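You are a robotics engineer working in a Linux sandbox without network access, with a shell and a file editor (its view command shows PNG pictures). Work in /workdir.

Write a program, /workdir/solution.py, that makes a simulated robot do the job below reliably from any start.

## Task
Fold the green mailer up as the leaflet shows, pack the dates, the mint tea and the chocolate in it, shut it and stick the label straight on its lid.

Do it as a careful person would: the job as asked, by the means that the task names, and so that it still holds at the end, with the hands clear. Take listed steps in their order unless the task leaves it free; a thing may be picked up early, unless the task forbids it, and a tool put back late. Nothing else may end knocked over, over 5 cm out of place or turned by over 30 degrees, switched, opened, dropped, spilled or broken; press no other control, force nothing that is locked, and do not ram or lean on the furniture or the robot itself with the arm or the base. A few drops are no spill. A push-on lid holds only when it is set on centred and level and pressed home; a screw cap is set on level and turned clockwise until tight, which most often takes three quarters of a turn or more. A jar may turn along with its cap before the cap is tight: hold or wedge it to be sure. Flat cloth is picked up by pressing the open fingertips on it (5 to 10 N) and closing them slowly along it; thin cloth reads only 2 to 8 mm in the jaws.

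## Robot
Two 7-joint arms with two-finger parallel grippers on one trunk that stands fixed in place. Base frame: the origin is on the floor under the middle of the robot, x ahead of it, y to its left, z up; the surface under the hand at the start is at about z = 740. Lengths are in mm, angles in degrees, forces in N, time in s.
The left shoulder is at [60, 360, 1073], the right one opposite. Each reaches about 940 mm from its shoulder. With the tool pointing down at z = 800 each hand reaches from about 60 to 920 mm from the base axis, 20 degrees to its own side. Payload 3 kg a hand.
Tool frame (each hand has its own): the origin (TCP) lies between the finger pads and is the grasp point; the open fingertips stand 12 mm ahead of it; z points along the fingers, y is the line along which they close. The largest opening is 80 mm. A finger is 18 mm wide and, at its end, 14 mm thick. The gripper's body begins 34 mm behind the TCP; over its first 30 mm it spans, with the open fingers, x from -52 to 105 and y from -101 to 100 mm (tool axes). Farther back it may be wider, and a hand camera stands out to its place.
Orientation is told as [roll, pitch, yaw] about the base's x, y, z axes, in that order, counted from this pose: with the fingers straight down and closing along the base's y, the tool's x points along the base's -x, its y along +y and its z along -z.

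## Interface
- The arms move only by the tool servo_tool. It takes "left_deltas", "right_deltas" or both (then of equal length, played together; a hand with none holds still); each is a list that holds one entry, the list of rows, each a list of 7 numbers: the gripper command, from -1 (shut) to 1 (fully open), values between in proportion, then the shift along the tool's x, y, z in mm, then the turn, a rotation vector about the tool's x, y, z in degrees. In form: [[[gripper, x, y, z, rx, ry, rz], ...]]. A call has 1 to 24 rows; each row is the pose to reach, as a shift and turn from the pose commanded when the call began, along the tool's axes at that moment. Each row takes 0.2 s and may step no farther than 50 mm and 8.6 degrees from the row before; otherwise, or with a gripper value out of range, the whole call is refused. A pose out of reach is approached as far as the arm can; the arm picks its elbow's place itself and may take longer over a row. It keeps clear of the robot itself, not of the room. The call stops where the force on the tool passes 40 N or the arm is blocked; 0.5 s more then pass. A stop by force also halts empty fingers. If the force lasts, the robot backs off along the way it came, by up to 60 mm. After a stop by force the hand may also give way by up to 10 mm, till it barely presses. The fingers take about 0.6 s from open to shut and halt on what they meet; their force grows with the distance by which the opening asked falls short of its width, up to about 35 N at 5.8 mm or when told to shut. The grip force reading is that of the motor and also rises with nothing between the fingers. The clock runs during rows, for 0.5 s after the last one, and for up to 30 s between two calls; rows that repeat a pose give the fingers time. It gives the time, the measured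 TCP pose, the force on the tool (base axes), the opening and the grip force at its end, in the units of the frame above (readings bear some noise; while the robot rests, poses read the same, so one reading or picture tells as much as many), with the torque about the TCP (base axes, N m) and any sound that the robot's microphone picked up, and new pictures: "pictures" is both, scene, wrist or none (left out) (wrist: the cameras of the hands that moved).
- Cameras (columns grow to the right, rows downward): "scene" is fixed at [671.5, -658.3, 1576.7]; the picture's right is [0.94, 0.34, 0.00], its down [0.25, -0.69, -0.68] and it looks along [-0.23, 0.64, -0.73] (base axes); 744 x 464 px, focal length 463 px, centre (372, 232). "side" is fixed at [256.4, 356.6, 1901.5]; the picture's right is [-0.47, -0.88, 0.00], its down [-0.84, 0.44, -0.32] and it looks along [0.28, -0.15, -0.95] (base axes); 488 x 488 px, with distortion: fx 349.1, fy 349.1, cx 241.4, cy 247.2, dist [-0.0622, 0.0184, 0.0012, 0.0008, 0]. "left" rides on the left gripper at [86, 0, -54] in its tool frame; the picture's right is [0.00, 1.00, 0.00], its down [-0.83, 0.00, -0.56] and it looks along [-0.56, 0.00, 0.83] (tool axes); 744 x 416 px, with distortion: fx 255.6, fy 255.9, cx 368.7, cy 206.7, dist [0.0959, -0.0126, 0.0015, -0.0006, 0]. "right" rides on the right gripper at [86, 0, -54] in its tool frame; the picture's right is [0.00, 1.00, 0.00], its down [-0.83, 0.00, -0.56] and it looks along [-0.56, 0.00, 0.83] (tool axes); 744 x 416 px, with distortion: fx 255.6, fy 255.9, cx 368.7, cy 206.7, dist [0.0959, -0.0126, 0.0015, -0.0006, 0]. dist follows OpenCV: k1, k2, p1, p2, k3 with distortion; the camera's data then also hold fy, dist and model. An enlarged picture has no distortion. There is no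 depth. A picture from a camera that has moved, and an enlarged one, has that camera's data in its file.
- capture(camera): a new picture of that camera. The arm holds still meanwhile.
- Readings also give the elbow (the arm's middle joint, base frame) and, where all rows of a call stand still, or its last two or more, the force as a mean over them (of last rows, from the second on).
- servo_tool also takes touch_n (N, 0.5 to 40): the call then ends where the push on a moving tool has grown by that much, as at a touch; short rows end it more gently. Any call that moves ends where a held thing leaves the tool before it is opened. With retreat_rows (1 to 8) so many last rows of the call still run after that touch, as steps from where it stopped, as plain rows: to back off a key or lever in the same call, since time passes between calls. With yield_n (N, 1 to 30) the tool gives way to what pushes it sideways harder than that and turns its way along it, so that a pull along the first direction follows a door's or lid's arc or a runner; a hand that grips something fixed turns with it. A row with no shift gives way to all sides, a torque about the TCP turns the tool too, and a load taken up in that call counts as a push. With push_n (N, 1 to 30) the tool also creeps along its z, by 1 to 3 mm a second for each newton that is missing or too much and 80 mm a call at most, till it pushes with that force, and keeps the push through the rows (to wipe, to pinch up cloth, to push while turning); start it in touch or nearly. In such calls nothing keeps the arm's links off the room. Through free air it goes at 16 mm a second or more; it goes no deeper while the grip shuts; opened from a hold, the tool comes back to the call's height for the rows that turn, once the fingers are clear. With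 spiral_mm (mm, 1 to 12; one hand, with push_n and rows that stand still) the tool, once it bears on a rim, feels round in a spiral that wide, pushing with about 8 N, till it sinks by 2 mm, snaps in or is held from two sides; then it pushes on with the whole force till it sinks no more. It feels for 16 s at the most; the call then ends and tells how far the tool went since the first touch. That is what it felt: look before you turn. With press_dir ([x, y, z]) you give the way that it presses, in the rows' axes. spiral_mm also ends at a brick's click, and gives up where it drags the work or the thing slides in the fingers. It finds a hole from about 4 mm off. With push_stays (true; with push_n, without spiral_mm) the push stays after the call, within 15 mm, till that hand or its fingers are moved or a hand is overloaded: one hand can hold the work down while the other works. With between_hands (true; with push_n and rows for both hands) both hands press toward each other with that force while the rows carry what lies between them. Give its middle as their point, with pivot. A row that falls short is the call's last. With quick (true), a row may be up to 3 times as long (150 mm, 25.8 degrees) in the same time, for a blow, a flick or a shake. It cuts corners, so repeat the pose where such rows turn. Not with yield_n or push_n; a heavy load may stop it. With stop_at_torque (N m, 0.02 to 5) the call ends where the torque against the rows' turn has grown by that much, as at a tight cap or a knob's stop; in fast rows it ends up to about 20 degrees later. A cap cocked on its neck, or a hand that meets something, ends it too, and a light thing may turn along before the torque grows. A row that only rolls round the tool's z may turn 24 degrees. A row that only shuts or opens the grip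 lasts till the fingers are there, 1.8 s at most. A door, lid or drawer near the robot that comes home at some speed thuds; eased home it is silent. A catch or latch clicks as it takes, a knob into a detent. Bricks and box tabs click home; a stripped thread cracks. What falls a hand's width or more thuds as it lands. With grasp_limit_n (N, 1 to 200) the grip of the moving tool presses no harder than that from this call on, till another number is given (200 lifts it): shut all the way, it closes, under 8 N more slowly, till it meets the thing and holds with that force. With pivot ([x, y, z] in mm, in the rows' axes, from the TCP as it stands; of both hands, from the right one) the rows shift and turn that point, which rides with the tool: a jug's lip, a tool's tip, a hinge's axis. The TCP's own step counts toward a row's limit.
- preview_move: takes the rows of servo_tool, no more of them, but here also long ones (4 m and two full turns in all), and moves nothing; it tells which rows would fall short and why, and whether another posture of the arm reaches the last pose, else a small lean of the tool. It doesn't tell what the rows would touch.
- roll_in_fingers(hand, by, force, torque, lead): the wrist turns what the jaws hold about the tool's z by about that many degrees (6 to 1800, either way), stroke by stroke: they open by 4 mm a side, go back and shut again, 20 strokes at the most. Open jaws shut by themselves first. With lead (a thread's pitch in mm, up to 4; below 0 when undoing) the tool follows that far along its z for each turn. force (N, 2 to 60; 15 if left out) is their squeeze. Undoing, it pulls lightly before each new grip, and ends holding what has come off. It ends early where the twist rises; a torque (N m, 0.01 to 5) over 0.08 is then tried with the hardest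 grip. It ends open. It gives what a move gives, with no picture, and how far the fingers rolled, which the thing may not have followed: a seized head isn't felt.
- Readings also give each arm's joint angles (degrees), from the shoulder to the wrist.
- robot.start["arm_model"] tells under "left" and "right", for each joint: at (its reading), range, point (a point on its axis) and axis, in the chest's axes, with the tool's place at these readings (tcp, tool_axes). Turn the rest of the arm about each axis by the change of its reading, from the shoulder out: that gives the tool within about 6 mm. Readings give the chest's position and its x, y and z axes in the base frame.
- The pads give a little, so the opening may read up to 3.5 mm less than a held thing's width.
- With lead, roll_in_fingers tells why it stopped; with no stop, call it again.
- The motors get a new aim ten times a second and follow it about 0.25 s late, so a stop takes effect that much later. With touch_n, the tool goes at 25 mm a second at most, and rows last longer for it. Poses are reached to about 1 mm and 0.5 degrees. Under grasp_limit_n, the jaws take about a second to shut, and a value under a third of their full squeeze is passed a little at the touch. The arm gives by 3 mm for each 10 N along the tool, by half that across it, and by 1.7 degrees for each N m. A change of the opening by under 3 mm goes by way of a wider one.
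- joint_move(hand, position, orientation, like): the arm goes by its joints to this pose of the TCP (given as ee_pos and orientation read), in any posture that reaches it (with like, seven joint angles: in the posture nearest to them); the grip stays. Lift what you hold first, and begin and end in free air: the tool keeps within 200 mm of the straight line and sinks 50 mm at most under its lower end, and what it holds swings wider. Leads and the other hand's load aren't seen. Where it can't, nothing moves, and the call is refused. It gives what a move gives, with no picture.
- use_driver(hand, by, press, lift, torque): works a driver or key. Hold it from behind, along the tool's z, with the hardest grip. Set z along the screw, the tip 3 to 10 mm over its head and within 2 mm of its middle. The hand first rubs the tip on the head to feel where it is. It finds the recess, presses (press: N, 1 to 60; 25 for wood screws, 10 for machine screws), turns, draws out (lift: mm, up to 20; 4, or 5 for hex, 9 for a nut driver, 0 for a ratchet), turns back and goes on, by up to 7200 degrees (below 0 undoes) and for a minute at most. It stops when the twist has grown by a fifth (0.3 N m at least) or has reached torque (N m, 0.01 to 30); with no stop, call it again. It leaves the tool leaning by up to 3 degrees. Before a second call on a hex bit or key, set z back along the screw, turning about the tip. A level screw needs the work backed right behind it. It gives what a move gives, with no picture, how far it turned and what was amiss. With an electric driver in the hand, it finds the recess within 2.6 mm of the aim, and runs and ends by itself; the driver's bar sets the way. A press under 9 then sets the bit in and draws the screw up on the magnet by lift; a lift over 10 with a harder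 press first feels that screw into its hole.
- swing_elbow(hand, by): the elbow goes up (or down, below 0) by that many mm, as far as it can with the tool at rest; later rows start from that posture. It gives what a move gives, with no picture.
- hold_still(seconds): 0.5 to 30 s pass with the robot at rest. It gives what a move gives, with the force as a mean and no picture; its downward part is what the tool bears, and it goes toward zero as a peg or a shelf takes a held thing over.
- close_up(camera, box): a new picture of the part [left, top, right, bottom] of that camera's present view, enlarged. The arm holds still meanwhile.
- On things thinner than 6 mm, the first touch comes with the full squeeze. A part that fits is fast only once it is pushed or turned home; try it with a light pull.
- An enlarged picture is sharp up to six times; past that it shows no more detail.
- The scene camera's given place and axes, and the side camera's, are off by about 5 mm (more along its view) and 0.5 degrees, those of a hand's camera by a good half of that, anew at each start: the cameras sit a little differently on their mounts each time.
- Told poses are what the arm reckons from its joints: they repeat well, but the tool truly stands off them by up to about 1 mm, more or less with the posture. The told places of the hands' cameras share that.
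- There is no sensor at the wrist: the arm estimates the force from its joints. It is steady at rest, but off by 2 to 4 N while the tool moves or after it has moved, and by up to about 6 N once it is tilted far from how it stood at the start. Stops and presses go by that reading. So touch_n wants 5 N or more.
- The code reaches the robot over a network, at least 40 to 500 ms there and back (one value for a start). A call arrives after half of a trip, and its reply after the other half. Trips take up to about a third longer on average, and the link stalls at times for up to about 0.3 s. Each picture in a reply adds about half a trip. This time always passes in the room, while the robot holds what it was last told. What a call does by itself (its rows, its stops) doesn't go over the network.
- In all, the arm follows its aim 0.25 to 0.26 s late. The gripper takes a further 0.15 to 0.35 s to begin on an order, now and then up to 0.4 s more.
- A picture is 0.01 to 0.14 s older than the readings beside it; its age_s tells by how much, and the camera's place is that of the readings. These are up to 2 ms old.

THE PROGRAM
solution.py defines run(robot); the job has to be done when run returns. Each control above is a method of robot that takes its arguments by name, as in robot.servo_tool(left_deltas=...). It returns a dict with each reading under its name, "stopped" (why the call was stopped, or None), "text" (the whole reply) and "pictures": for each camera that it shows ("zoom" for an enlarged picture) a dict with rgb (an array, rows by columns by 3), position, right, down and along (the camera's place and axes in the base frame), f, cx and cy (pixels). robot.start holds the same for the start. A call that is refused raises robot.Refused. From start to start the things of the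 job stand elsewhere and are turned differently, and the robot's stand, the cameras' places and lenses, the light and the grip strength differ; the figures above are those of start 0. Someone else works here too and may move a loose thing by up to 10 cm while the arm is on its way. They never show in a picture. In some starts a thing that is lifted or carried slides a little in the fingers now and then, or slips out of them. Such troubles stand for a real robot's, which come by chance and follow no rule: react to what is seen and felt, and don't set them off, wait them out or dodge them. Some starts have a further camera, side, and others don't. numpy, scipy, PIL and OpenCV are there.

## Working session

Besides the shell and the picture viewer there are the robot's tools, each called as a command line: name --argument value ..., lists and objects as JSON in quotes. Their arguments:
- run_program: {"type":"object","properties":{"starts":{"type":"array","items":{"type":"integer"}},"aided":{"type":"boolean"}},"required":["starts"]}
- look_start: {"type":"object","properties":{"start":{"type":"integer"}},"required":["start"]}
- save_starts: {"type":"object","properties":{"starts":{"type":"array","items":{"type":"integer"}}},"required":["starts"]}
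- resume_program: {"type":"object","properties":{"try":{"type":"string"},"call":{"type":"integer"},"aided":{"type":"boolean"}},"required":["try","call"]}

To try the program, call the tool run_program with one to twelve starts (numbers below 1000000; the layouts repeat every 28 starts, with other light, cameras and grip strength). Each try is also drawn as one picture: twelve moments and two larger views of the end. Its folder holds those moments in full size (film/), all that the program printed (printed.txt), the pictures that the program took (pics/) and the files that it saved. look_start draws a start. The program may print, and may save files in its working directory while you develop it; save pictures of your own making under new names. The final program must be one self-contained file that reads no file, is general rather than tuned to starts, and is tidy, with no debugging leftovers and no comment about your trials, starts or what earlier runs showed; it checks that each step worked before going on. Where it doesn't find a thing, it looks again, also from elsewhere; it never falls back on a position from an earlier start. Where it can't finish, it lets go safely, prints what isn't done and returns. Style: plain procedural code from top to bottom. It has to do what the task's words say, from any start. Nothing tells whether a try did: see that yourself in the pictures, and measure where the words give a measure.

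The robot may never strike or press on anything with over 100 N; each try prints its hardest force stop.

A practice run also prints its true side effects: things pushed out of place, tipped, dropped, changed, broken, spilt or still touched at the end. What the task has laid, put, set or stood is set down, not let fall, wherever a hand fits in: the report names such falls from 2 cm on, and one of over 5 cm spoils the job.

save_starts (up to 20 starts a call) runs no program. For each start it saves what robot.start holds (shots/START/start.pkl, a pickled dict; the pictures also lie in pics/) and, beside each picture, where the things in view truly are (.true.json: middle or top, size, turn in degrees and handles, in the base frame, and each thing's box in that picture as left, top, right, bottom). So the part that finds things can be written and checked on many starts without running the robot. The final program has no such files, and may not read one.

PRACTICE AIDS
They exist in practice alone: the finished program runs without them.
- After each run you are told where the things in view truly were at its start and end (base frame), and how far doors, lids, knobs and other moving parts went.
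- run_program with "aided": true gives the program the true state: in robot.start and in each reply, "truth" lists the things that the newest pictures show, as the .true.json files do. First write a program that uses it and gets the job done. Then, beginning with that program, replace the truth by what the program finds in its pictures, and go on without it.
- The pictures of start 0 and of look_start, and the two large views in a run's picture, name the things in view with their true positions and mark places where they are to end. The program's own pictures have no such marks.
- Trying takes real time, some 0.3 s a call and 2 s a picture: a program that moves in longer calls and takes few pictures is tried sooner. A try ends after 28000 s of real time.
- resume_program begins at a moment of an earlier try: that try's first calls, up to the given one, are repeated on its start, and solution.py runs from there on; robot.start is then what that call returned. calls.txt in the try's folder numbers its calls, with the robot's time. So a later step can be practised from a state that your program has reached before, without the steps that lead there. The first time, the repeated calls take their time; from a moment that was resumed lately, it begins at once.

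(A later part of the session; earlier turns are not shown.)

```bash
cd /workdir && cat src/60_fold.py
```

```text
# ---------------------------------------------------------------- folding
# A crease springs back by a third or more, so each is bent well past its angle and held for a while.

def require(name, low, high=180):
    if not low <= known[name] <= high:
        raise Setback(f'the {name} stands at {known[name]:.0f} degrees')


def behind_wall(end, s, angle, radius, y, lx=0, skew=0, z=0.7):
    """A shut finger's flat back on the outside of the front (end -1) or back (end 1) wall."""
    cos, sin = unit(angle)
    return at(end * (WALL_X + radius * cos + HALF_CARD * sin), s * y, z + radius * sin, -s * (90 - skew),
              lx=lx, grip=0, point=(0, -s * end * 15, 12))


def lift_by_edge(hand, end, length, y, skew, squeeze, top):
    """Lift a flat panel by pressing a finger against its cut edge and leading that up an arc."""
    def edge(angle, radius, z=0.7):
        return behind_wall(end, side_of(hand), angle, radius, y, -2 * end, skew, z)

    settle(hand, edge(0, length + 6, 110), edge(0, length + 6, 8))
    go(hand, edge(0, length + 5, -0.8), edge(0, length - squeeze, -0.8), step=2)
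    go(hand, *[edge(angle, length - squeeze) for angle in (3, 6, *range(10, top + 1, 10))], step=8)
    dwell(2)
    go(hand, edge(0.8 * top, length - squeeze / 2), edge(0.6 * top, length), edge(0.4 * top, length + 3),
       edge(0.4 * top, length + 15), step=10)
    park(hand, by(hand, z=90))


def raise_front_wall(attempt):
    def cost(choice):
        hand, y = choice
        s = side_of(hand)
        zones = [(-245, -120, s * (y - 22), s * (y + 22)), (-160, -120, s * y, s * (y + 105))]
        return (crowding(mailer()[:3, 3], known['yaw'], zones, [(hand, -145, s * y), (OTHER[hand], 110, -s * 35)])
                + y / 40 + SIDE[hand] * wrap(known['yaw'], 0, 180) / 50)

    if known['front'] < 33:
        hand, y = min([(hand, y) for hand in SIDE for y in (40, 65, 88)], key=cost)
        park(hand)
        s = side_of(hand)
        if s == SIDE[hand]:
            posture = {'lx': 38, 'point': (-7.5, 0, 11)}
        else:
            posture = {'yaw': 180 - s * 30, 'lx': 17.3, 'ly': -s * 10, 'point': (6.5, 0, 12)}
        press_on(OTHER[hand], 'base', 11, s * (y - 75), 3, 26, grip=80, **posture)
        look()
        lift_by_edge(hand, -1, HEIGHT, y, 0, (10, 12, 8)[attempt % 3], 80)
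        let_go(OTHER[hand])
        look({'front': (0, 70)})
    require('front', 33)


def raise_back_wall(attempt):
    if known['back'] < 9:
        press_on('left', 'base', -20, 20, 3, 26, lx=14, grip=80)
        look()
        lift_by_edge('right', 1, 154, 126, 19, (7, 9, 5)[attempt % 3], 50)
        look({'back': (0, 36), 'lid': (-9, 21)})
        let_go('left')
        look({'base': (0, 30)})
    require('back', 9)


def hold_left_flap():
    press_on('left', 'flap', 0, 210, 3, 28, yaw=-90, ly=8, grip=72)


def fold_back_wall(attempt):
    """Lead the tuck flap's end over, slide down the lid and bend the back wall far forward."""
    def end(angle, out, z):
        x, up = (HEIGHT + LID_DEPTH + TUCK_DEPTH - 1) * unit(angle)
        return at(WALL_X + x + out, 20, up + z, 90, grip=0, point=(0, 15, 12))

    def wall(angle, radius, lx):
        return behind_wall(1, -1, angle, radius, -20, lx)

    hold_left_flap()
    look()
    start, top = known['back'] + 0.7 * known['lid'] + 0.3 * known['tuck'], 158 + 3 * attempt
    over = [(90, 220, 0), (100, 220, 8), (110, 220, 16), (120, 220, 24), (130, 215, 30), (130, 80, 30), (130, 64, 28)]
    go('right', at(100, -200, 290, 90, grip=0), end(start, 12, 50), end(start, 12, -14))
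    go('right', *[end(angle, -4 if angle < 60 else 0, -15) for angle in np.arange(start, 85, 10)],
       *[wall(*place) for place in over], step=13)
    go('right', *[wall(angle, 64, 22) for angle in (132, 136, 140)], step=3)
    go('right', *[wall(angle, 64, 22) for angle in (145, 150, 154, top)], step=1)
    dwell(8)
    back = [(148, 64, 22), (135, 64, 28), (130, 80, 30), (125, 150, 34), (120, 215, 28), *over[2::-1]]
    go('right', *[wall(*place) for place in back], end(80, 0, -15), end(76, 5, -15), step=13.5)
    park('right', by('right', z=55), at(60, -200, 280, 60))
    known.update(back=84.0, lid=0.0)
    look({'back': (60, 96), 'left back ear': (-45, 0), 'right back ear': (-45, 0)})
    require('back', 79)


def fold_front_wall(attempt):
    def wall(angle, radius=60, out=0, z=0):
        cos, sin = unit(angle)
        return at(-(WALL_X + radius * cos + HALF_CARD * sin + out), 0, radius * sin + HALF_CARD * (1 - cos) + z,
                  lx=-12, grip=40, point=(-8.8, 0, 9.5))

    hold_left_flap()
    start = known['front']
    go('right', wall(start, HEIGHT, 16, 70), wall(start, HEIGHT, 10, -10))
    go('right', *[wall(angle, HEIGHT, -3, -12) for angle in np.arange(start, 75, 10)],
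       *[wall(angle) for angle in (80, 90, 100, 110, 120, 130, 138)], step=6)
    go('right', wall(143), wall(148 + 4 * attempt), step=1)
    dwell(6)
    go('right', *[wall(angle) for angle in range(140, 60, -10)], step=13.5)
    park('right', by('right', z=60))
    known.update(front=88.0)
    look({'front': (60, 102), 'left front ear': (-36, 0), 'right front ear': (-36, 0)})
    require('front', 83)


def fold_ears(attempt, hand):
    """Break each ear's crease between the fingers, then push both ears in together."""
    def fork(x, y, grip, z=11.3):
        return at(x, s * y, z, s * 90, ly=s * 52, grip=grip)

    s, ears = SIDE[hand], [f'{hand} front ear', f'{hand} back ear']
    hold_front_wall(OTHER[hand], hand)
    go(hand, at(-20, s * 230, 130, s * 20, ly=s * 25, grip=80), fork(-28, 185, 80, 60), fork(-28, 165, 80, 20))
    for end, ear in zip((-1, 1), ears):
        if known[ear] < 40:
            go(hand, fork(end * 42, 158, 80), fork(end * 42, 136, 80), fork(end * 28, 139, 80), step=8)
            closing = (141, 70), (141, 60), (140, 50), (139, 42), (138, 34), (136, 26), (134, 18), (131, 10)
            go(hand, *[fork(end * 28, y, grip) for y, grip in closing],
               fork(end * 24, 126, 10), fork(end * 20, 123, 10), wait=5)
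            go(hand, *[fork(end * 20, 123, 36)] * 3, fork(end * 22, 158, 36), fork(end * 10, 158, 80), step=10)
    go(hand, fork(0, 158, 80), fork(0, 132, 80), step=10)
    go(hand, *[fork(0, y, grip) for y, grip in ((130, 70), (128, 60), (125, 50), (121, 40), (116, 30), (83, 30))], step=4)
    dwell(5)
    go(hand, fork(0, 160, 30), fork(0, 190, 80, 70), step=15, wait=2)
    known.update(dict.fromkeys(ears, 75.0))
    look(dict.fromkeys(ears, (-30, 105)))
    for ear in ears:
        require(ear, 55)


def raise_side_wall(attempt, hand):
    """The holding hand lifts the mailer so that the other gets under the side flap and bends it up."""
    def under(angle, radius, z=0):
        cos, sin = unit(angle)
        return at(-30, s * (WALL_Y + radius * cos + HALF_CARD * sin), z + radius * sin, s * 90,
                  ly=s * 52, grip=0, point=(6.5, 0, 12))

    s, holder, outer = SIDE[hand], OTHER[hand], f'{hand} outer'
    hold_front_wall(holder, hand)
    if known[outer] < 18:
        held = measured(holder)
        grasp = shift(*tip(holder))
        tilt = mailer() @ shift(0, 0, 30) @ grasp @ turn(s * 4, 5) @ np.linalg.inv(mailer() @ grasp)
        settle(holder, (tilt @ held, None), step=8, swing=2)
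        go(holder, (tilt @ held, None))
        go(hand, under(0, 175, 100), under(0, 162, 42), step=20)
        go(hand, under(0, 158, 38), under(0, 138, 38), step=8)
        move({holder: [(shift(0, 0, 2) @ held, None)], hand: [under(20, 140)]}, step=5, swing=2)
        bear_down(holder, 18)
        go(hand, *[under(angle, 140 - angle / 10) for angle in (30, 40, 50, 60, 70, 78)], step=10)
        dwell(2)
        go(hand, *[under(angle, 135) for angle in (60, 50, 40, 30)], under(30, 175), step=13)
        park(hand, by(hand, z=70), y=280)
        known[outer] = 30.0
        look({outer: (0, 54), f'{hand} inner': (0, 45)})
    require(outer, 18)


def roll_side_wall(attempt, hand):
    """Stand the side wall up, roll its inner wall in over the ears and press the tab into its slot."""
    def push(y, z, ly=-2):
        return at(-18, s * y, z, ly=s * ly, grip=80, point=(0, -s * 55, 12))

    def end(angle, out, z):
        return push(*(WALL_Y + out, z) + 149 * unit(angle))

    def rolled(angle):
        crest = (WALL_Y, HALF_CARD) + HEIGHT * unit(91) + 7 * unit(91 + angle / 2)
        return push(*crest + 50 * unit(91 + angle) + HALF_CARD * unit(1 + angle), ly=0)

    def astride(z, grip):
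        return at(-12, s * 100, z, grip=grip)

    s, (outer, rim, inner) = SIDE[hand], [f'{hand} {name}' for name in ('outer', 'rim', 'inner')]
    hold_front_wall(OTHER[hand], hand)
    start = known[outer] + (known[rim] + known[inner]) / 2
    go(hand, end(start, 12, 40), end(start, 12, -18))
    go(hand, *[end(angle, -3 if angle < 60 else 0, -19) for angle in np.arange(start, 85, 10)], push(104.5, 130), step=8)
    go(hand, *[rolled(angle) for angle in range(15, 110, 15)], step=5)
    go(hand, *[astride(z, grip) for z, grip in ((55, 78), (45, 66), (38, 50), (36, 35), (36, 20), (36, 0))], step=3, wait=4)
    go(hand, astride(31, 0), step=2)
    go(hand, by(hand), wait=10, push_n=22, grasp_limit_n=7)
    go(hand, by(hand, grip=40), wait=3, grasp_limit_n=200)
    settle(hand, astride(95, 40), at(0, s * 99.5, 90, grip=0), step=13)
    go(hand, at(0, s * 99.5, 81), step=4)
    go(hand, by(hand), wait=7, push_n=12)
    park(hand, by(hand, z=50))
    known.update({outer: 89.0, rim: 90.0, inner: 90.0, f'{hand} front ear': 89.0, f'{hand} back ear': 89.0})
    look({outer: (50, 92)})
    require(outer, 85)
```

```bash
cd /workdir && cat src/70_lid.py src/80_label.py src/90_run.py
```

```text
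def beside_lid(s, behind, y, up, grip=0, roll=0, lean=90, point=TIP):
    """The hand lies level beside the upright lid, `behind` its plane and `up` from the table along it."""
    slope = known['back'] + known['lid']
    x, z = lid_hinge() + (up - HEIGHT) * unit(slope) + behind * unit(slope - 90)
    return at(x, s * y, z, s * 90, lx=90 - slope - roll, ly=s * lean, grip=grip, point=point)


def lid_hinge():
    return (WALL_X, HALF_CARD) + HEIGHT * unit(known['back'])


def fold_wing(attempt, hand):
    def arc(angle):
        y, ahead = 52 * unit(angle) + HALF_CARD * unit(angle - 90)
        return beside_lid(s, -ahead, 92 + y, 130, lean=lean, point=(0, s * 15, 12))

    def finger(behind, y):
        return beside_lid(s, behind, y, 130, lean=lean)

    s, wing, lean = SIDE[hand], f'{hand} wing', 90 if hand == 'left' else 80
    if hand == 'left':
        hold_side_wall()
    else:
        hold_front_wall('left', 'right')
    go(hand, beside_lid(s, 30, 200, 240, lean=50), finger(30, 190), finger(28, 144), step=25)
    go(hand, *[arc(angle) for angle in range(0, 91, 10)], finger(-55, 80), finger(-48, 56),
       finger(-22 + 2 * attempt, 56), step=5)
    dwell(5)
    go(hand, finger(-50, 56), finger(-55, 100), finger(-55, 150), step=10, wait=2)
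    known[wing] = 93.0
    look({wing: (60, 114)})
    require(wing, 91 - attempt)


def fold_tuck(attempt):
    def pinch(angle, y, grip):
        up, ahead = 42 * unit(angle)
        return beside_lid(1, -ahead, y, HEIGHT + LID_DEPTH + up, grip, roll=angle)

    hold_side_wall()
    start = known['tuck']
    go('left', at(0, 190, 200, grip=50), pinch(start, 150, 50), pinch(start, 62, 50), step=25)
    go('left', pinch(start, 62, 0), wait=3)
    go('left', *[pinch(angle, 62, 0) for angle in np.linspace(start, 100, 17)])
    dwell(3)
    go('left', *[pinch(angle, 62, 0) for angle in range(96, 59, -6)], *[pinch(60, 62, 40)] * 4)
    go('left', pinch(60, 140, 40), step=13, wait=2)
    known['tuck'] = 56.0
    look({'tuck': (0, 90), 'left wing': (-21, 9)})
    require('tuck', 42, 80)


def open_lid(attempt):
    """Bend the lid far back by its wing, to make room for the hand that packs."""
    def edge(angle, out=63.5, y=70):
        x, z = (60, 74) + 57 * unit(angle) + out * unit(angle + 90)
        return at(x, y, z, 90, lx=-angle, ly=90, grip=0, point=(-8.8, 0, 12))

    hold_side_wall()
    go('left', edge(83, 78, 130), edge(83, 78), step=13)
    go('left', *[edge(angle) for angle in (83, *range(70, -11, -10))], step=6)
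    dwell(4)
    go('left', *[edge(angle) for angle in (0, 10, 20, 30)], edge(30, 80), edge(30, 80, 140), step=10)
    park('left')
    known['lid'] = -60.0
    look({'lid': (-81, 0)})
    require('lid', -90, -48)


# ---------------------------------------------------------------- packing

GRIP_OFFSET = 44  # a good is taken by one end, so that its other end dips to the box's floor
SOFT_GRIP = 5


def in_box(frame):
    x, y, _ = into(mailer(), frame[:3, 3])
    return abs(x) < WALL_X - 15 and abs(y) < WALL_Y - 45


def seek_good(name):
    """Look for a good from high up, at one place after the other."""
    for x, y in (room.places[name][:2, 3], (known['x'], known['y'] + 60), (500, 350), (620, 450)):
        settle('left', by('left', z=max(0, 200 - tip('left')[2])),
               at(np.clip(x, 420, 640), y, 260, -45, 14, -14, 80, frame=shift(0, 0, known['z'])))
        frame = find_good([picture('left')], name, (x, y), 260)
        if frame is not None:
            return frame
    raise Setback(f'the {name} was not found')


def over_good(name, lean):
    """Bring the open hand down over a good until it stays put; gives the frame in which to take it."""
    frame = room.places[name]
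    for height in (130, 55, 55, 55, 55, 55):
        x, y, z = frame[:3, 3]
        bearing = np.degrees(np.arctan2(y - SHOULDER['left'][1], x - SHOULDER['left'][0]))
        grasp = shift(x, y, z) @ turn(z=wrap(yaw_of(frame), bearing - 30, 180) + 90)
        way = [at(0, GRIP_OFFSET / 2, up, -90, grip=80, frame=grasp) for up in (190, height)]
        near = np.linalg.norm(rig.aim['left'][:2, 3] - (x, y)) < 50
        settle('left', *(way[1:] if near else [by('left', z=max(0, 190 - tip('left')[2])), *way]))
        found = find_good([picture('left')], name, (x, y), 110)
        frame = room.places[name] = seek_good(name) if found is None else found
        if in_box(frame):
            return None
        if height < 100 and np.linalg.norm(frame[:2, 3] - (x, y)) < 6 and found is not None:
            return shift(*frame[:3, 3]) @ turn(z=wrap(yaw_of(frame) + 90, yaw_of(grasp), 180))
    raise Setback(f'the {name} does not stay put')


def pack(attempt, name):
    def take(z, grip):
        return at(0, GRIP_OFFSET, z, -90, ly=lean, grip=grip, frame=grasp)

    def put(z, grip=0):
        return at(3, GRIP_OFFSET, z, -90, grip=grip)

    def check_grip():
        if abs(opening('left') - width) > 8:
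            raise Setback(f'the {name} is not in the fingers')

    layer, width = list(GOODS).index(name), GOODS[name][1]
    lean, depth = (15, 6, 0)[layer], (36, 36, 40)[layer]
    hold_side_wall()
    grasp = over_good(name, lean)
    if grasp is None:
        return
    go('left', take(28, 62), step=13)
    go('left', take(4, 62), step=5)
    go('left', take(4, 0), wait=7, grasp_limit_n=SOFT_GRIP)
    check_grip()
    rig.put_back['left'] = [take(150, None), take(6, None)]
    go('left', take(20, 0), take(150, 0), step=20)
    check_grip()
    go('left', at(-10, 170, 160, -90), put(150), step=25, wait=1)
    check_grip()
    look()
    go('left', put(100), step=13)
    go('left', put(depth), step=5)
    check_grip()
    rig.put_back.clear()
    go('left', put(depth, width + 7), wait=5)
    go('left', put(100, None), step=8, grasp_limit_n=200)
    settle('left', at(-5, 0, 190, -90, ly=-10, grip=80))
    frame = find_good([picture('left')], name, mailer()[:2, 3], 110, [3 + GOODS_HEIGHT * layer])
    if frame is None or not in_box(frame):
        raise Setback(f'the {name} is not in the box')


# ---------------------------------------------------------------- shutting

def shut_lid(attempt):
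    """Raise the lid, take lid and tuck flap as a roof between the fingers, lead the flap in, press."""
    def hinge(angle):
        return np.array([np.interp(angle, (20, 80), (60, 50)), HEIGHT + HALF_CARD])

    def peg(angle, y=72, above=0):
        x, z = hinge(angle) + 78 * unit(angle) + np.interp(angle, (10, 30, 80, 105), (13, 17, 17, 11)) * unit(angle - 90)
        return at(x, y, z + above, 90, lx=np.interp(angle, (25, 100), (0, 75)), ly=90, grip=0)

    def roof(angle, below_ridge, roll, lean=90):
        x, z = hinge(angle) + (LID_DEPTH - below_ridge) * unit(angle) + HALF_CARD * unit(angle - 90)
        return at(x, 66, z, 90, lx=roll, ly=lean, grip=54, point=(-8.8, -27, 12))

    park('left')
    let_go('right')
    hold_side_wall()
    look()
    go('left', at(20, 160, 200, grip=0), peg(10, 140, 100), peg(10, 125), step=25)
    go('left', *[peg(angle) for angle in range(10, 111, 10)], step=10)
    go('left', roof(105, 20, 75), step=5, wait=1)
    known.update(back=89.0, lid=10.0)
    look({'lid': (-12, 24)})
    go('left', *[roof(*place) for place in ((108, 20, 50), (111, 22, 29), (116, 30, 17), (122, 38, 7), (128, 46, -3),
                                            (133, 50, -7), (140, 51, -12), (147, 52, -16), (153, 52, -18))], step=3, swing=5)
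    go('left', roof(158, 46, -14, 88), roof(164, 40, -6, 85), roof(170, 38, 0, 82), step=2)
    del rig.holds['right']
    settle('right', by('right', z=15), by('right', y=-40, z=60), step=13)
    go('right', at(-40, -100, 160, grip=0), at(-40, -60, 160, 90), at(-38, -20, 115, 90), step=25)
    go('right', at(-38, -20, 84, 90), step=3)
    go('left', by('left', z=20), by('left', y=100, z=90), step=20)
    go('right', by('right'), wait=20, push_n=14)
    park('left')
    go('right', by('right', z=20), step=1.5)
    park('right', by('right', z=60))
    known.update(back=90.0, lid=91.0, tuck=88.0)
    look({'lid': (40, 94)})
    require('lid', 86)


# ---------------------------------------------------------------- the label

LABEL_Y = -15  # its place on the lid
LID_TOP = HEIGHT + 2.5


def corner_pinch(slant):
    """The tool, in the label's frame, with its pads flat on the label's near right corner."""
    return at(0, -LABEL_PINCH, 0, -90, lx=-90, frame=shift(0, -LABEL_PINCH, 0) @ turn(z=slant) @ shift(0, LABEL_PINCH, 0))[0]


def take_label():
    """Pinch the corner that stands out from the feeder; gives the slant of the fingers to the label."""
    def reach(back, z, grip):
        return at(-back, 0, z, -90, lx=-55, grip=grip, frame=frame @ shift(0, -LABEL_PINCH, 0) @ turn(z=slant))

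    frame = room.places['label']
    for height, span in ((130, 130), (260, 300), (130, 130)):
        settle('right', at(40, 0, height, lx=15, grip=80, frame=shift(*frame[:3, 3])))
        views = [picture('right')]
        found = find_label(views, frame[:2, 3], span)
        if found is not None:
            frame = room.places['label'] = found
            if height < 200:
                break
    frame = fit_label(views, frame, (10, 10, 1, 0.01, 0.01, 10))[1]
    x, y = frame[:2, 3] - SHOULDER['right']
    slant = np.clip(np.degrees(np.arctan2(y, x)) + 25 - yaw_of(frame), 45, 55)
    settle('right', at(-20, -60, 120, 0, ly=-35, grip=24, frame=shift(*frame[:3, 3])), reach(45, 55, 24), step=25)
    frame = fit_label(views + [picture('right')], frame, (5, 5, 1, 0.01, 0.01, 3))[1]
    go('right', reach(35, 3, 24), step=13)
    go('right', reach(0, 1, 24), step=5)
    go('right', *[reach(0, 1, 0)] * 3, reach(0, 25, 0), step=2)
    go('right', reach(5, 85, 0), step=10)
    return slant


def stick_label(attempt):
    """Lay the label's far edge on the lid, pin it with the left hand and draw the right one away."""
    def held(slope, tilt, above=0):
        chord = 35 + LABEL_PINCH - 2.4 * np.radians(1.6 * max(0, tilt - slope)) ** 2
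        x, z = (35, LID_TOP + above) + chord * unit(180 - slope)
        return mailer() @ shift(x, LABEL_Y, z) @ turn(y=tilt)

    def pin(z):
        return at(34, LABEL_Y + 12, z, -90, ly=20, grip=0)

    look()
    settle('left', at(70, 80, 170, -135, lx=18, ly=18, grip=80))
    grasp = corner_pinch(take_label())
    settle('right', (held(54, 48, 50) @ grasp, None), (held(54, 48, 12) @ grasp, None), step=25)
    views = [picture('left')]
    known.update(fit(BOX, views, known, {'x': 3, 'y': 3, 'yaw': 2}))
    x, y, _, _, _, yaw = fit_label(views, held(54, 54, 12), (8, 8, 1, 2, 5, 15))[0]
    grasp = np.linalg.inv(shift(x, y, 0) @ turn(z=yaw)) @ grasp
    go('right', *[(held(*place) @ grasp, None) for place in ((54, 48, 6), (53, 48), (43, 51), (34, 55), (25, 58))], step=2)
    go('left', pin(150), pin(100), step=20)
    go('left', pin(LID_TOP + 7), step=5)
    bear_down('left', 10, rows=7)
    go('right', by('right', grip=8), wait=4)
    go('right', by('right', x=-8, y=-32), step=2)
    park('right', by('right', y=-120, z=80))
    park('left', by('left', z=40))


def press_label(attempt):
    """Press the whole label on with the fingertips, and measure how it lies."""
    look({'lid': (79, 94)})
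    lid = panel_poses(known)[list(PANELS).index('lid')]
    flat = mailer() @ shift(-LABEL_PINCH, LABEL_Y, LID_TOP)
    (_, _, _, _, _, skew), frame = fit_label([picture(hand) for hand in SIDE], flat, (8, 8, 2, 2, 3, 10))
    middle = into(mailer(), out_of(frame, (LABEL_PINCH, 0, 0)))
    settle('right', by('right', y=-100))
    settle('left', at(middle[0] + 27, middle[1], LID_TOP + 20, grip=0))
    for grip in (0, 34):
        for x in middle[0] + np.linspace(27, -27, 5):
            top = into(mailer(), out_of(lid, (2 * WALL_X + HEIGHT - x, 0, 0)))[2]
            go('left', *[at(x, middle[1], top + z, grip=grip) for z in (7, 7, 0, -5, -5, -5, 7)], step=13)
    park('left', by('left', z=60))
    look({'lid': (79, 94)})
    require('lid', 86)
    print(f'The label lies {abs(skew):.1f} degrees off square.')


# ---------------------------------------------------------------- the job

def free_hands(attempt):
    for hand in list(rig.holds):
        let_go(hand)
    look()


def make_room_for_lid(attempt):
    park('right', by('right', y=-60, z=60))
    free_hands(attempt)
    if plan_slide('lid'):
        hold_front_wall('left', 'lid')
        free_hands(attempt)


STEPS = [
    ('finding the things', 3, survey),
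    ('raising the front wall', 8, raise_front_wall),
    ('laying the mailer out', 3, lay_out),
    ('raising the back wall', 8, raise_back_wall),
    ('folding the back wall', 3, fold_back_wall),
    ('folding the front wall', 3, fold_front_wall),
    ('changing hands', 2, free_hands),
    ('folding the left ears', 3, fold_ears, 'left'),
    ('raising the left wall', 3, raise_side_wall, 'left'),
    ('rolling the left wall in', 3, roll_side_wall, 'left'),
    ('changing hands', 2, free_hands),
    ('folding the right ears', 3, fold_ears, 'right'),
    ('raising the right wall', 3, raise_side_wall, 'right'),
    ('rolling the right wall in', 3, roll_side_wall, 'right'),
    ('folding the right wing', 3, fold_wing, 'right'),
    ('making room for the lid', 3, make_room_for_lid),
    ('folding the tuck flap', 3, fold_tuck),
    ('folding the left wing', 3, fold_wing, 'left'),
    ('opening the lid wide', 3, open_lid),
    *[(f'packing the {name}', 6, pack, name) for name in GOODS],
    ('shutting the lid', 3, shut_lid),
    ('sticking the label on', 3, stick_label),
    ('pressing the label down', 2, press_label)]


def clear_away():
    for hand in sorted(SIDE, key=lambda hand: hand in rig.holds):
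        for _ in range(3):
            try:
                let_go(hand)
                break
            except (Setback, rig.robot.Refused):
                rig.put_back.clear()
                if tip(hand)[2] > 120:
                    unwind(hand)


def perform(what, tries, step, *arguments):
    """Do one step; after a setback let go, look afresh and try again. Tells whether it worked."""
    for attempt in range(tries):
        try:
            if attempt and step is not survey:
                look()
            step(attempt, *arguments)
            return True
        except (Setback, rig.robot.Refused) as setback:
            print(f'Setback in {what}: {setback}')
            clear_away()
    return False


def run(robot):
    rig.robot, rig.reply = robot, robot.start
    for hand in SIDE:
        rig.aim[hand], rig.grip[hand] = measured(hand), opening(hand)
    for index, step in enumerate(STEPS):
        if not perform(*step):
            print('Not done:', '; '.join(step[0] for step in STEPS[index:]))
            return
    print('The mailer is folded, packed, shut and labelled.')
```

```bash
cd /workdir && cat src/40_room.py; cat lg.sh tr.py dev.py mk.py
```

```text
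# ---------------------------------------------------------------- room on the table

CELL = 5
MAP = grid(np.arange(-100, 1300, CELL), np.arange(-900, 900, CELL))
SPOTS = grid(np.arange(350, 720, 10), np.arange(-250, 310, 10))  # where the mailer may be put

# For each stage: where the hands pass low beside the mailer, and the points that each has to reach.
STAGES = {
    'walls': ([(120, 320, -175, -90), (230, 275, -235, -175), (290, 400, -5, 75), (-100, 100, 190, 335)],
              [('right', 290, 20), ('right', -120, 0), ('left', 0, 210), ('left', -25, 20)]),
    'left': ([(-130, 70, 100, 400)], [('left', -30, 260), ('right', -50, -60)]),
    'right': ([(-130, 70, -385, -100)], [('right', -30, -260), ('left', -50, 60)]),
    'lid': ([(-100, 160, -230, -100), (-60, 250, -90, 330)], [('left', -40, 70), ('right', -40, -100)])}


def cells(points):
    index = np.rint((points[..., :2] - MAP[0, 0, :2]) / CELL).astype(int).clip(0, np.array(MAP.shape[:2]) - 1)
    return index[..., 0], index[..., 1]


def within(frame, x0, x1, y0, y1):
    x, y, _ = np.moveaxis(into(frame, MAP), -1, 0)
    return (x > x0) & (x < x1) & (y > y0) & (y < y1)


def distance_from(mask):
    return CELL * (ndimage.distance_transform_edt(~mask) - ndimage.distance_transform_edt(mask))


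def map_room(views):
    """Map the table: a spot is free if some picture shows bare wood there, or the mailer lies on it."""
    table = MAP + [0, 0, known['z']]
    free = np.any([in_sight(view, table) & (sample(view, 'wood', project(view, table)) > 0.5) for view in views], axis=0)
    free = cv2.morphologyEx(np.uint8(free), cv2.MORPH_OPEN, disc(2))
    flat = into(mailer(), MAP)[..., :2]
    for normals, offsets in BOX.planes.values():
        free |= (flat @ normals.T - offsets).max(axis=-1) < 10
    parts = ndimage.label(cv2.morphologyEx(free, cv2.MORPH_CLOSE, disc(4)))[0]
    free = parts == parts[cells(mailer()[:3, 3])]
    room.edge = np.percentile(MAP[free.argmax(axis=0)[free.any(axis=0)], 0, 0], 45)
    board = np.any([within(room.places[name], -72, 72, -45, 45) for name in GOODS], axis=0)
    feeder = within(room.places['label'], -12, 135, -62, 62)
    tall = feeder | (~free & (MAP[..., 0] > room.edge + 60) & (distance_from(board | feeder) > 50))
    room.from_tall, room.from_board = distance_from(tall), distance_from(board)


def crowding(places, yaw, zones=(), reaches=()):
    """How badly the hands would fare with the mailer at each of these places."""
    cost = np.zeros(places.shape[:-1])
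    for x0, x1, y0, y1 in zones:
        points = out_of(turn(z=yaw), grid(np.linspace(x0, x1, 9), np.linspace(y0, y1, 9)).reshape(-1, 3))
        cost += ((25 - room.from_tall[cells(places[..., None, :] + points)].min(axis=-1)).clip(0) / 6) ** 2
    for hand, x, y in reaches:
        radius = np.linalg.norm((places + out_of(turn(z=yaw), (x, y, 0)))[..., :2] - SHOULDER[hand], axis=-1)
        cost += ((radius - 770).clip(0) / 6) ** 2 + ((380 - radius).clip(0) / 15) ** 2
    return cost


def obstruction(yaw, margin=20):
    """How badly the mailer itself would fit at each spot, with a margin to the board."""
    points = into(mailer(), placed(panel_poses(known), BOX.owner, BOX.points))[::3]
    index = cells(SPOTS[..., None, :] + out_of(turn(z=yaw), points))
    return (((20 - room.from_tall[index].min(axis=-1)).clip(0) / 4) ** 2
            + (5 * (1 - room.from_board[index].min(axis=-1) / margin).clip(0)) ** 2
            + ((room.edge + 75 - SPOTS[..., 0]).clip(0) / 10) ** 2)


def plan_slide(stage, slack=2.5):
    """Poses (x, y, yaw) that lead the mailer to the best place for a stage; none if it stands well."""
    def cost(yaw):
        liking = ((SPOTS[..., 0] - 470) / 60) ** 2 + ((SPOTS[..., 1] - 30) / 150) ** 2 + (yaw / 12) ** 2
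        return liking + obstruction(yaw, 120 if stage == 'lid' else 20) + crowding(SPOTS, yaw, *STAGES[stage])

    away = np.linalg.norm(SPOTS[..., :2] - [known['x'], known['y']], axis=-1)
    costs = {yaw: cost(yaw) for yaw in range(-25, 26, 5)}
    goal = min(costs, key=lambda yaw: costs[yaw].min())
    if cost(wrap(known['yaw'])).flat[away.argmin()] < costs[goal].min() + slack:
        return []
    yaws = np.linspace(wrap(known['yaw']), goal, max(9, int(abs(wrap(known['yaw']) - goal) / 5)))[1:]
    effort = 0.1 * (grid(range(-4, 5), range(-4, 5)) ** 2).sum(axis=-1)
    totals = [away ** 2]
    for yaw in yaws:
        totals.append(ndimage.grey_erosion(totals[-1], structure=-effort, mode='nearest') + obstruction(yaw))
    path, onward = [], 100 * costs[goal]
    for yaw, total in zip(yaws[::-1], totals[::-1]):
        spot = SPOTS.reshape(-1, 3)[(total + onward).argmin()]
        path.insert(0, (spot[0], spot[1], yaw))
        onward = 0.001 * ((SPOTS - spot) ** 2).sum(axis=-1) + 1e9 * (abs(SPOTS - spot).max(axis=-1) > 41)
    return path

#!/bin/bash
# lg.sh RUN [from step] : logs without the looks that agree with the truth
python3 - "$@" <<'P'
import sys,glob,re
for d in sorted(glob.glob(f'/workdir/runs/{sys.argv[1]}*')):
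    print('==',d.split('/')[-1]); step=0; head=None
    for l in open(d+'/log.txt'):
        l=l.rstrip()
        if l.startswith('#'): step=int(l[1:].split()[0]); head=l; continue
        if step<int((sys.argv+[1])[2]): continue
        m=re.match(r'\s+\[\d+\] v\d+ q(\S*?)\(',l)
        if m and '=' not in l and '>' not in l:
            e=re.search(r'err\((.*?)\)',l)
            if not e or max(abs(float(x)) for x in e.group(1).split(','))<2.2: continue
        if head: print(head); head=None
        print(l[:200])
P
"""tr.py RUN a b : compact trace"""
import sys,json,glob,numpy as np
from scipy.spatial.transform import Rotation as R
d=glob.glob(f'/workdir/runs/{sys.argv[1]}')[0]; a,b=int(sys.argv[2]),int(sys.argv[3]); T={}; last={}
sh=lambda n:''.join(w[0] for w in n.split()[2:]).upper()
for l in open(d+'/trace.jsonl'):
    r=json.loads(l); t=r.get('truth') or []; t=t['things'] if isinstance(t,dict) else t; F={x['name']:x for x in t}; T.update(F)
    m=T.get('green mailer'); k=r['known']; c,yaw=([*m['centre'][:2],740],m['yaw']+90) if m else ([k['x'],k['y'],740],k['yaw'])
    M=R.from_euler('z',yaw,degrees=True).as_matrix(); o={}
    o['box']=f"box({c[0]:.0f},{c[1]:.0f},{(yaw+180)%360-180:.0f}"+(f",z{m['centre'][2]-741:.0f},t{m['tilt']}" if m and (m['tilt'] or m['centre'][2]>742) else '')+')'
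    for h in('left','right'):
        Q=R.from_euler('xyz',r[h+'_orientation'],degrees=True).as_matrix()@np.diag([-1,1,-1]); p=M.T@(r[h+'_ee_pos']+12*Q[:,2]-c); f=M.T@r[h+'_contact_force']
        o[h]=h[0].upper()+'(%.0f,%.0f,%.0f)g%.0f'%(*p,r[h+'_grip_width'])+(' F(%.0f,%.0f,%.0f)'%tuple(f) if np.linalg.norm(f)>5 else '') if p[2]<165 or '-a' in sys.argv else ''
    for n,x in T.items():
        if 'now' in x: o[n]=f"{sh(n)}={x['now']:.0f}".replace('-0','0')
    if a<=r['n']<=b: print(r['n'],r['where'][-1] if r['where'] else '',' '.join(v for n,v in o.items() if v!=last.get(n) and v))
    last=o

# ======== DEV WRAPPER ========
import pickle as _pk, json as _js, time as _tm, builtins as _bi, traceback as _tb, base64 as _b64, zlib as _zl
_D=SimpleNamespace(n=0,T={},seen=set(),L=open('log.txt','w',buffering=1),V=open('views.pkl','wb'),TR=open('trace.jsonl','w',buffering=1),k=0,step=0,views=[],fresh={},nv=0)
def print(*a): _bi.print(' '.join(map(str,a)).replace('out of reach, approached as far as the arm can','OOR').replace('the force on the tool passed its limit','FORCE').split('; the commanded')[0].split(' (the readings')[0][:230 if 'Not done' not in a[0] else 50],file=_D.L)
_NAME={'base':'-','front':'front wall','back':'back wall','lid':'lid','tuck':'tuck flap'}
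for _h in SIDE: _NAME.update({f'{_h} front ear':f'{_h} front ear',f'{_h} back ear':f'{_h} back ear',f'{_h} wing':f'{_h} lid wing',f'{_h} outer':f'{_h} outer wall',f'{_h} rim':f'{_h} wall top',f'{_h} inner':f'{_h} inner wall'})
_sh=lambda n:''.join(w[0] for w in n.split()).upper()
class _Spy:
    def __init__(s,r): s.r=r; s.Refused=r.Refused; s.start=r.start
    def __getattr__(s,name):
        def call(**kw):
            r=getattr(s.r,name)(**kw); _D.n+=1
            t=r.get('truth') or []; t=t['things'] if isinstance(t,dict) else t
            if name in('capture','close_up'): _D.fresh.update({x['name']:x for x in t})
            else: _D.fresh={x['name']:x for x in t}
            _D.T.update(_D.fresh)
            if 'left_ee_pos' in r and name!='capture':
                w=[f'{f.name}:{f.lineno}' for f in _tb.extract_stack() if 'solution' in f.filename and f.name not in('go','move','call','run','perform','settle','<module>')]
                _bi.print(_js.dumps(dict(n=_D.n,step=_D.step,where=w,known={k:round(float(known[k]),1) for k in('x','y','z','yaw')},**{k:v for k,v in r.items() if k not in('pictures','arm_model','text','n')}),default=lambda a:np.asarray(a).tolist()),file=_D.TR)
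                if r.get('stopped') or 'out of reach' in r['text']: print(f'  ![{_D.n}]',w,str(r.get('stopped') or [l for l in r['text'].split('\n') if 'reach' in l])[:200])
                if r.get('heard'): print(f'  heard[{_D.n}]',w[-1:],r['heard'])
            return r
        return call
_picture=picture
def picture(hand):
    v=_picture(hand); v.id=_D.nv; _D.nv+=1
    s={**v.shot,'rgb':cv2.imencode('.png',np.asarray(v.shot['rgb']))[1]}
    _pk.dump(('view',v.id,dict(hand=hand,shot=s,hands=v.hands,truth=dict(_D.fresh),n=_D.n,step=_D.step,known=dict(known))),_D.V); _D.V.flush(); return v
def _cmp(tag,names=()):
    T=_D.fresh; m=T.get('green mailer'); s=f'  [{_D.n}] v{_D.nv-1} {tag} ({known["x"]:.0f},{known["y"]:.0f},{known["yaw"]:.0f})'
    if m: s+=f' err({known["x"]-m["centre"][0]:.1f},{known["y"]-m["centre"][1]:.1f},{wrap(known["yaw"]-m["yaw"]-90):.1f})'+(f' tilt{m["tilt"]}' if m['tilt'] else '')
    for n,k in _NAME.items():
        t=T.get('green mailer '+k)
        if n in names or (t and abs(t['now']-known[n])>4 and 'rim' not in n): s+=f' {_sh(n)}={known[n]:.0f}'+(f'/{t["now"]:.0f}' if t else '')
    print(s)
_measure=measure
def measure(views,values,doubts):
    r=_measure(views,values,doubts); _D.q.append(f'{min(r.quality,.99):.2f}'[1:]+'('+str(int(r.hits))+''.join(' '+_sh(n) for n in r.misfits[:4])+')'); return r
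_look=look
def look(doubts=None,*a,**k):
    before=dict(known); _D.q=[]
    try: _look(doubts,*a,**k)
    finally:
        _pk.dump(('look',_D.nv-1,dict(before=before,after=dict(known),doubts=doubts,truth=dict(_D.fresh),step=_D.step)),_D.V); _D.V.flush()
        _cmp('q'+'>'.join(map(str,_D.q)),doubts or ())
_fit_label=fit_label
def fit_label(views,frame,spread):
    _pk.dump(('label',_D.nv-1,dict(ids=[v.id for v in views],frame=frame,spread=spread,known=dict(known))),_D.V)
    r=_fit_label(views,frame,spread); t=_D.fresh.get('label')
    print(f'  label v{_D.nv-1}',np.round(r[0],1).tolist(),t and ('err',np.round(out_of(r[1],(LABEL_PINCH,0,0))-t['centre'],1).tolist(),round(yaw_of(r[1])-t['yaw']-90,1))); return r
_find_good=find_good
def find_good(views,name,*a):
    r=_find_good(views,name,*a); t=_D.fresh.get(name) or _D.T.get(name)
    if r is None: print(f'  {name} v{_D.nv-1} NONE',t and t['centre'])
    elif t:
        e=np.r_[r[:3,3]+[0,0,8]-t['centre'],wrap(yaw_of(r)-t['yaw'],0,180)]
        if abs(e).max()>2.5: print(f'  {name} v{_D.nv-1} err',e.round(1).tolist())
    return r
_perform=perform
def perform(what,tries,step,*a):
    _pk.dump(dict(n=_D.n,step=_D.step,known=known,room=vars(room),rig={k:v for k,v in vars(rig).items() if k not in('robot','reply')}),open(f'state{_D.step}.pkl','wb'))
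    print(f'#{_D.step} [{_D.n}] t={rig.reply["clock"]:.0f} {what}')
    r=_perform(what,min(tries,_TRIES),step,*a); _D.step+=1; return r
_run=run
def run(robot):
    if _STATE:
        s=_pk.loads(_zl.decompress(_b64.b64decode(_STATE))); known.update(s['known']); vars(room).update(s['room']); vars(rig).update(s['rig']); _D.n=s['n']; _D.step=s['step']
        rig.robot,rig.reply=_Spy(robot),robot.start
        for st in STEPS[_D.step:_STOP]:
            if not perform(*st): print('GAVE UP'); break
    else:
        STEPS[:]=STEPS[:_STOP]; _run(_Spy(robot))
    print('END t=',rig.reply['clock'])
"""mk.py final | [stop=N] [tries=N] [from=RUN:STEP]"""
import sys,glob,pickle,zlib,base64,numpy as np
a=dict(x.split('=') for x in sys.argv[1:] if '=' in x)
s=''.join(open(f).read() for f in sorted(glob.glob('/workdir/src/*.py')))
if 'final' not in sys.argv:
    st=None
    if 'from' in a:
        r,k=a['from'].split(':'); d=glob.glob(f'/workdir/runs/{r}*')[0]; x=pickle.load(open(f'{d}/state{k}.pkl','rb'))
        x['room']={k:(v.round().astype(np.int16) if isinstance(v,np.ndarray) and v.ndim==2 and v.size>100 else v) for k,v in x['room'].items()}
        st=base64.b64encode(zlib.compress(pickle.dumps(x))).decode(); print('resume',d.split('/')[-1],'call',x['n'])
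    s+=open('/workdir/dev.py').read()+f"_STOP={a.get('stop',99)}; _TRIES={a.get('tries',9)}; _STATE={st!r}\n"
    if 'add' in a: s+=open(a['add']).read()
open('/workdir/solution.py','w').write(s); compile(s,'solution.py','exec')
```

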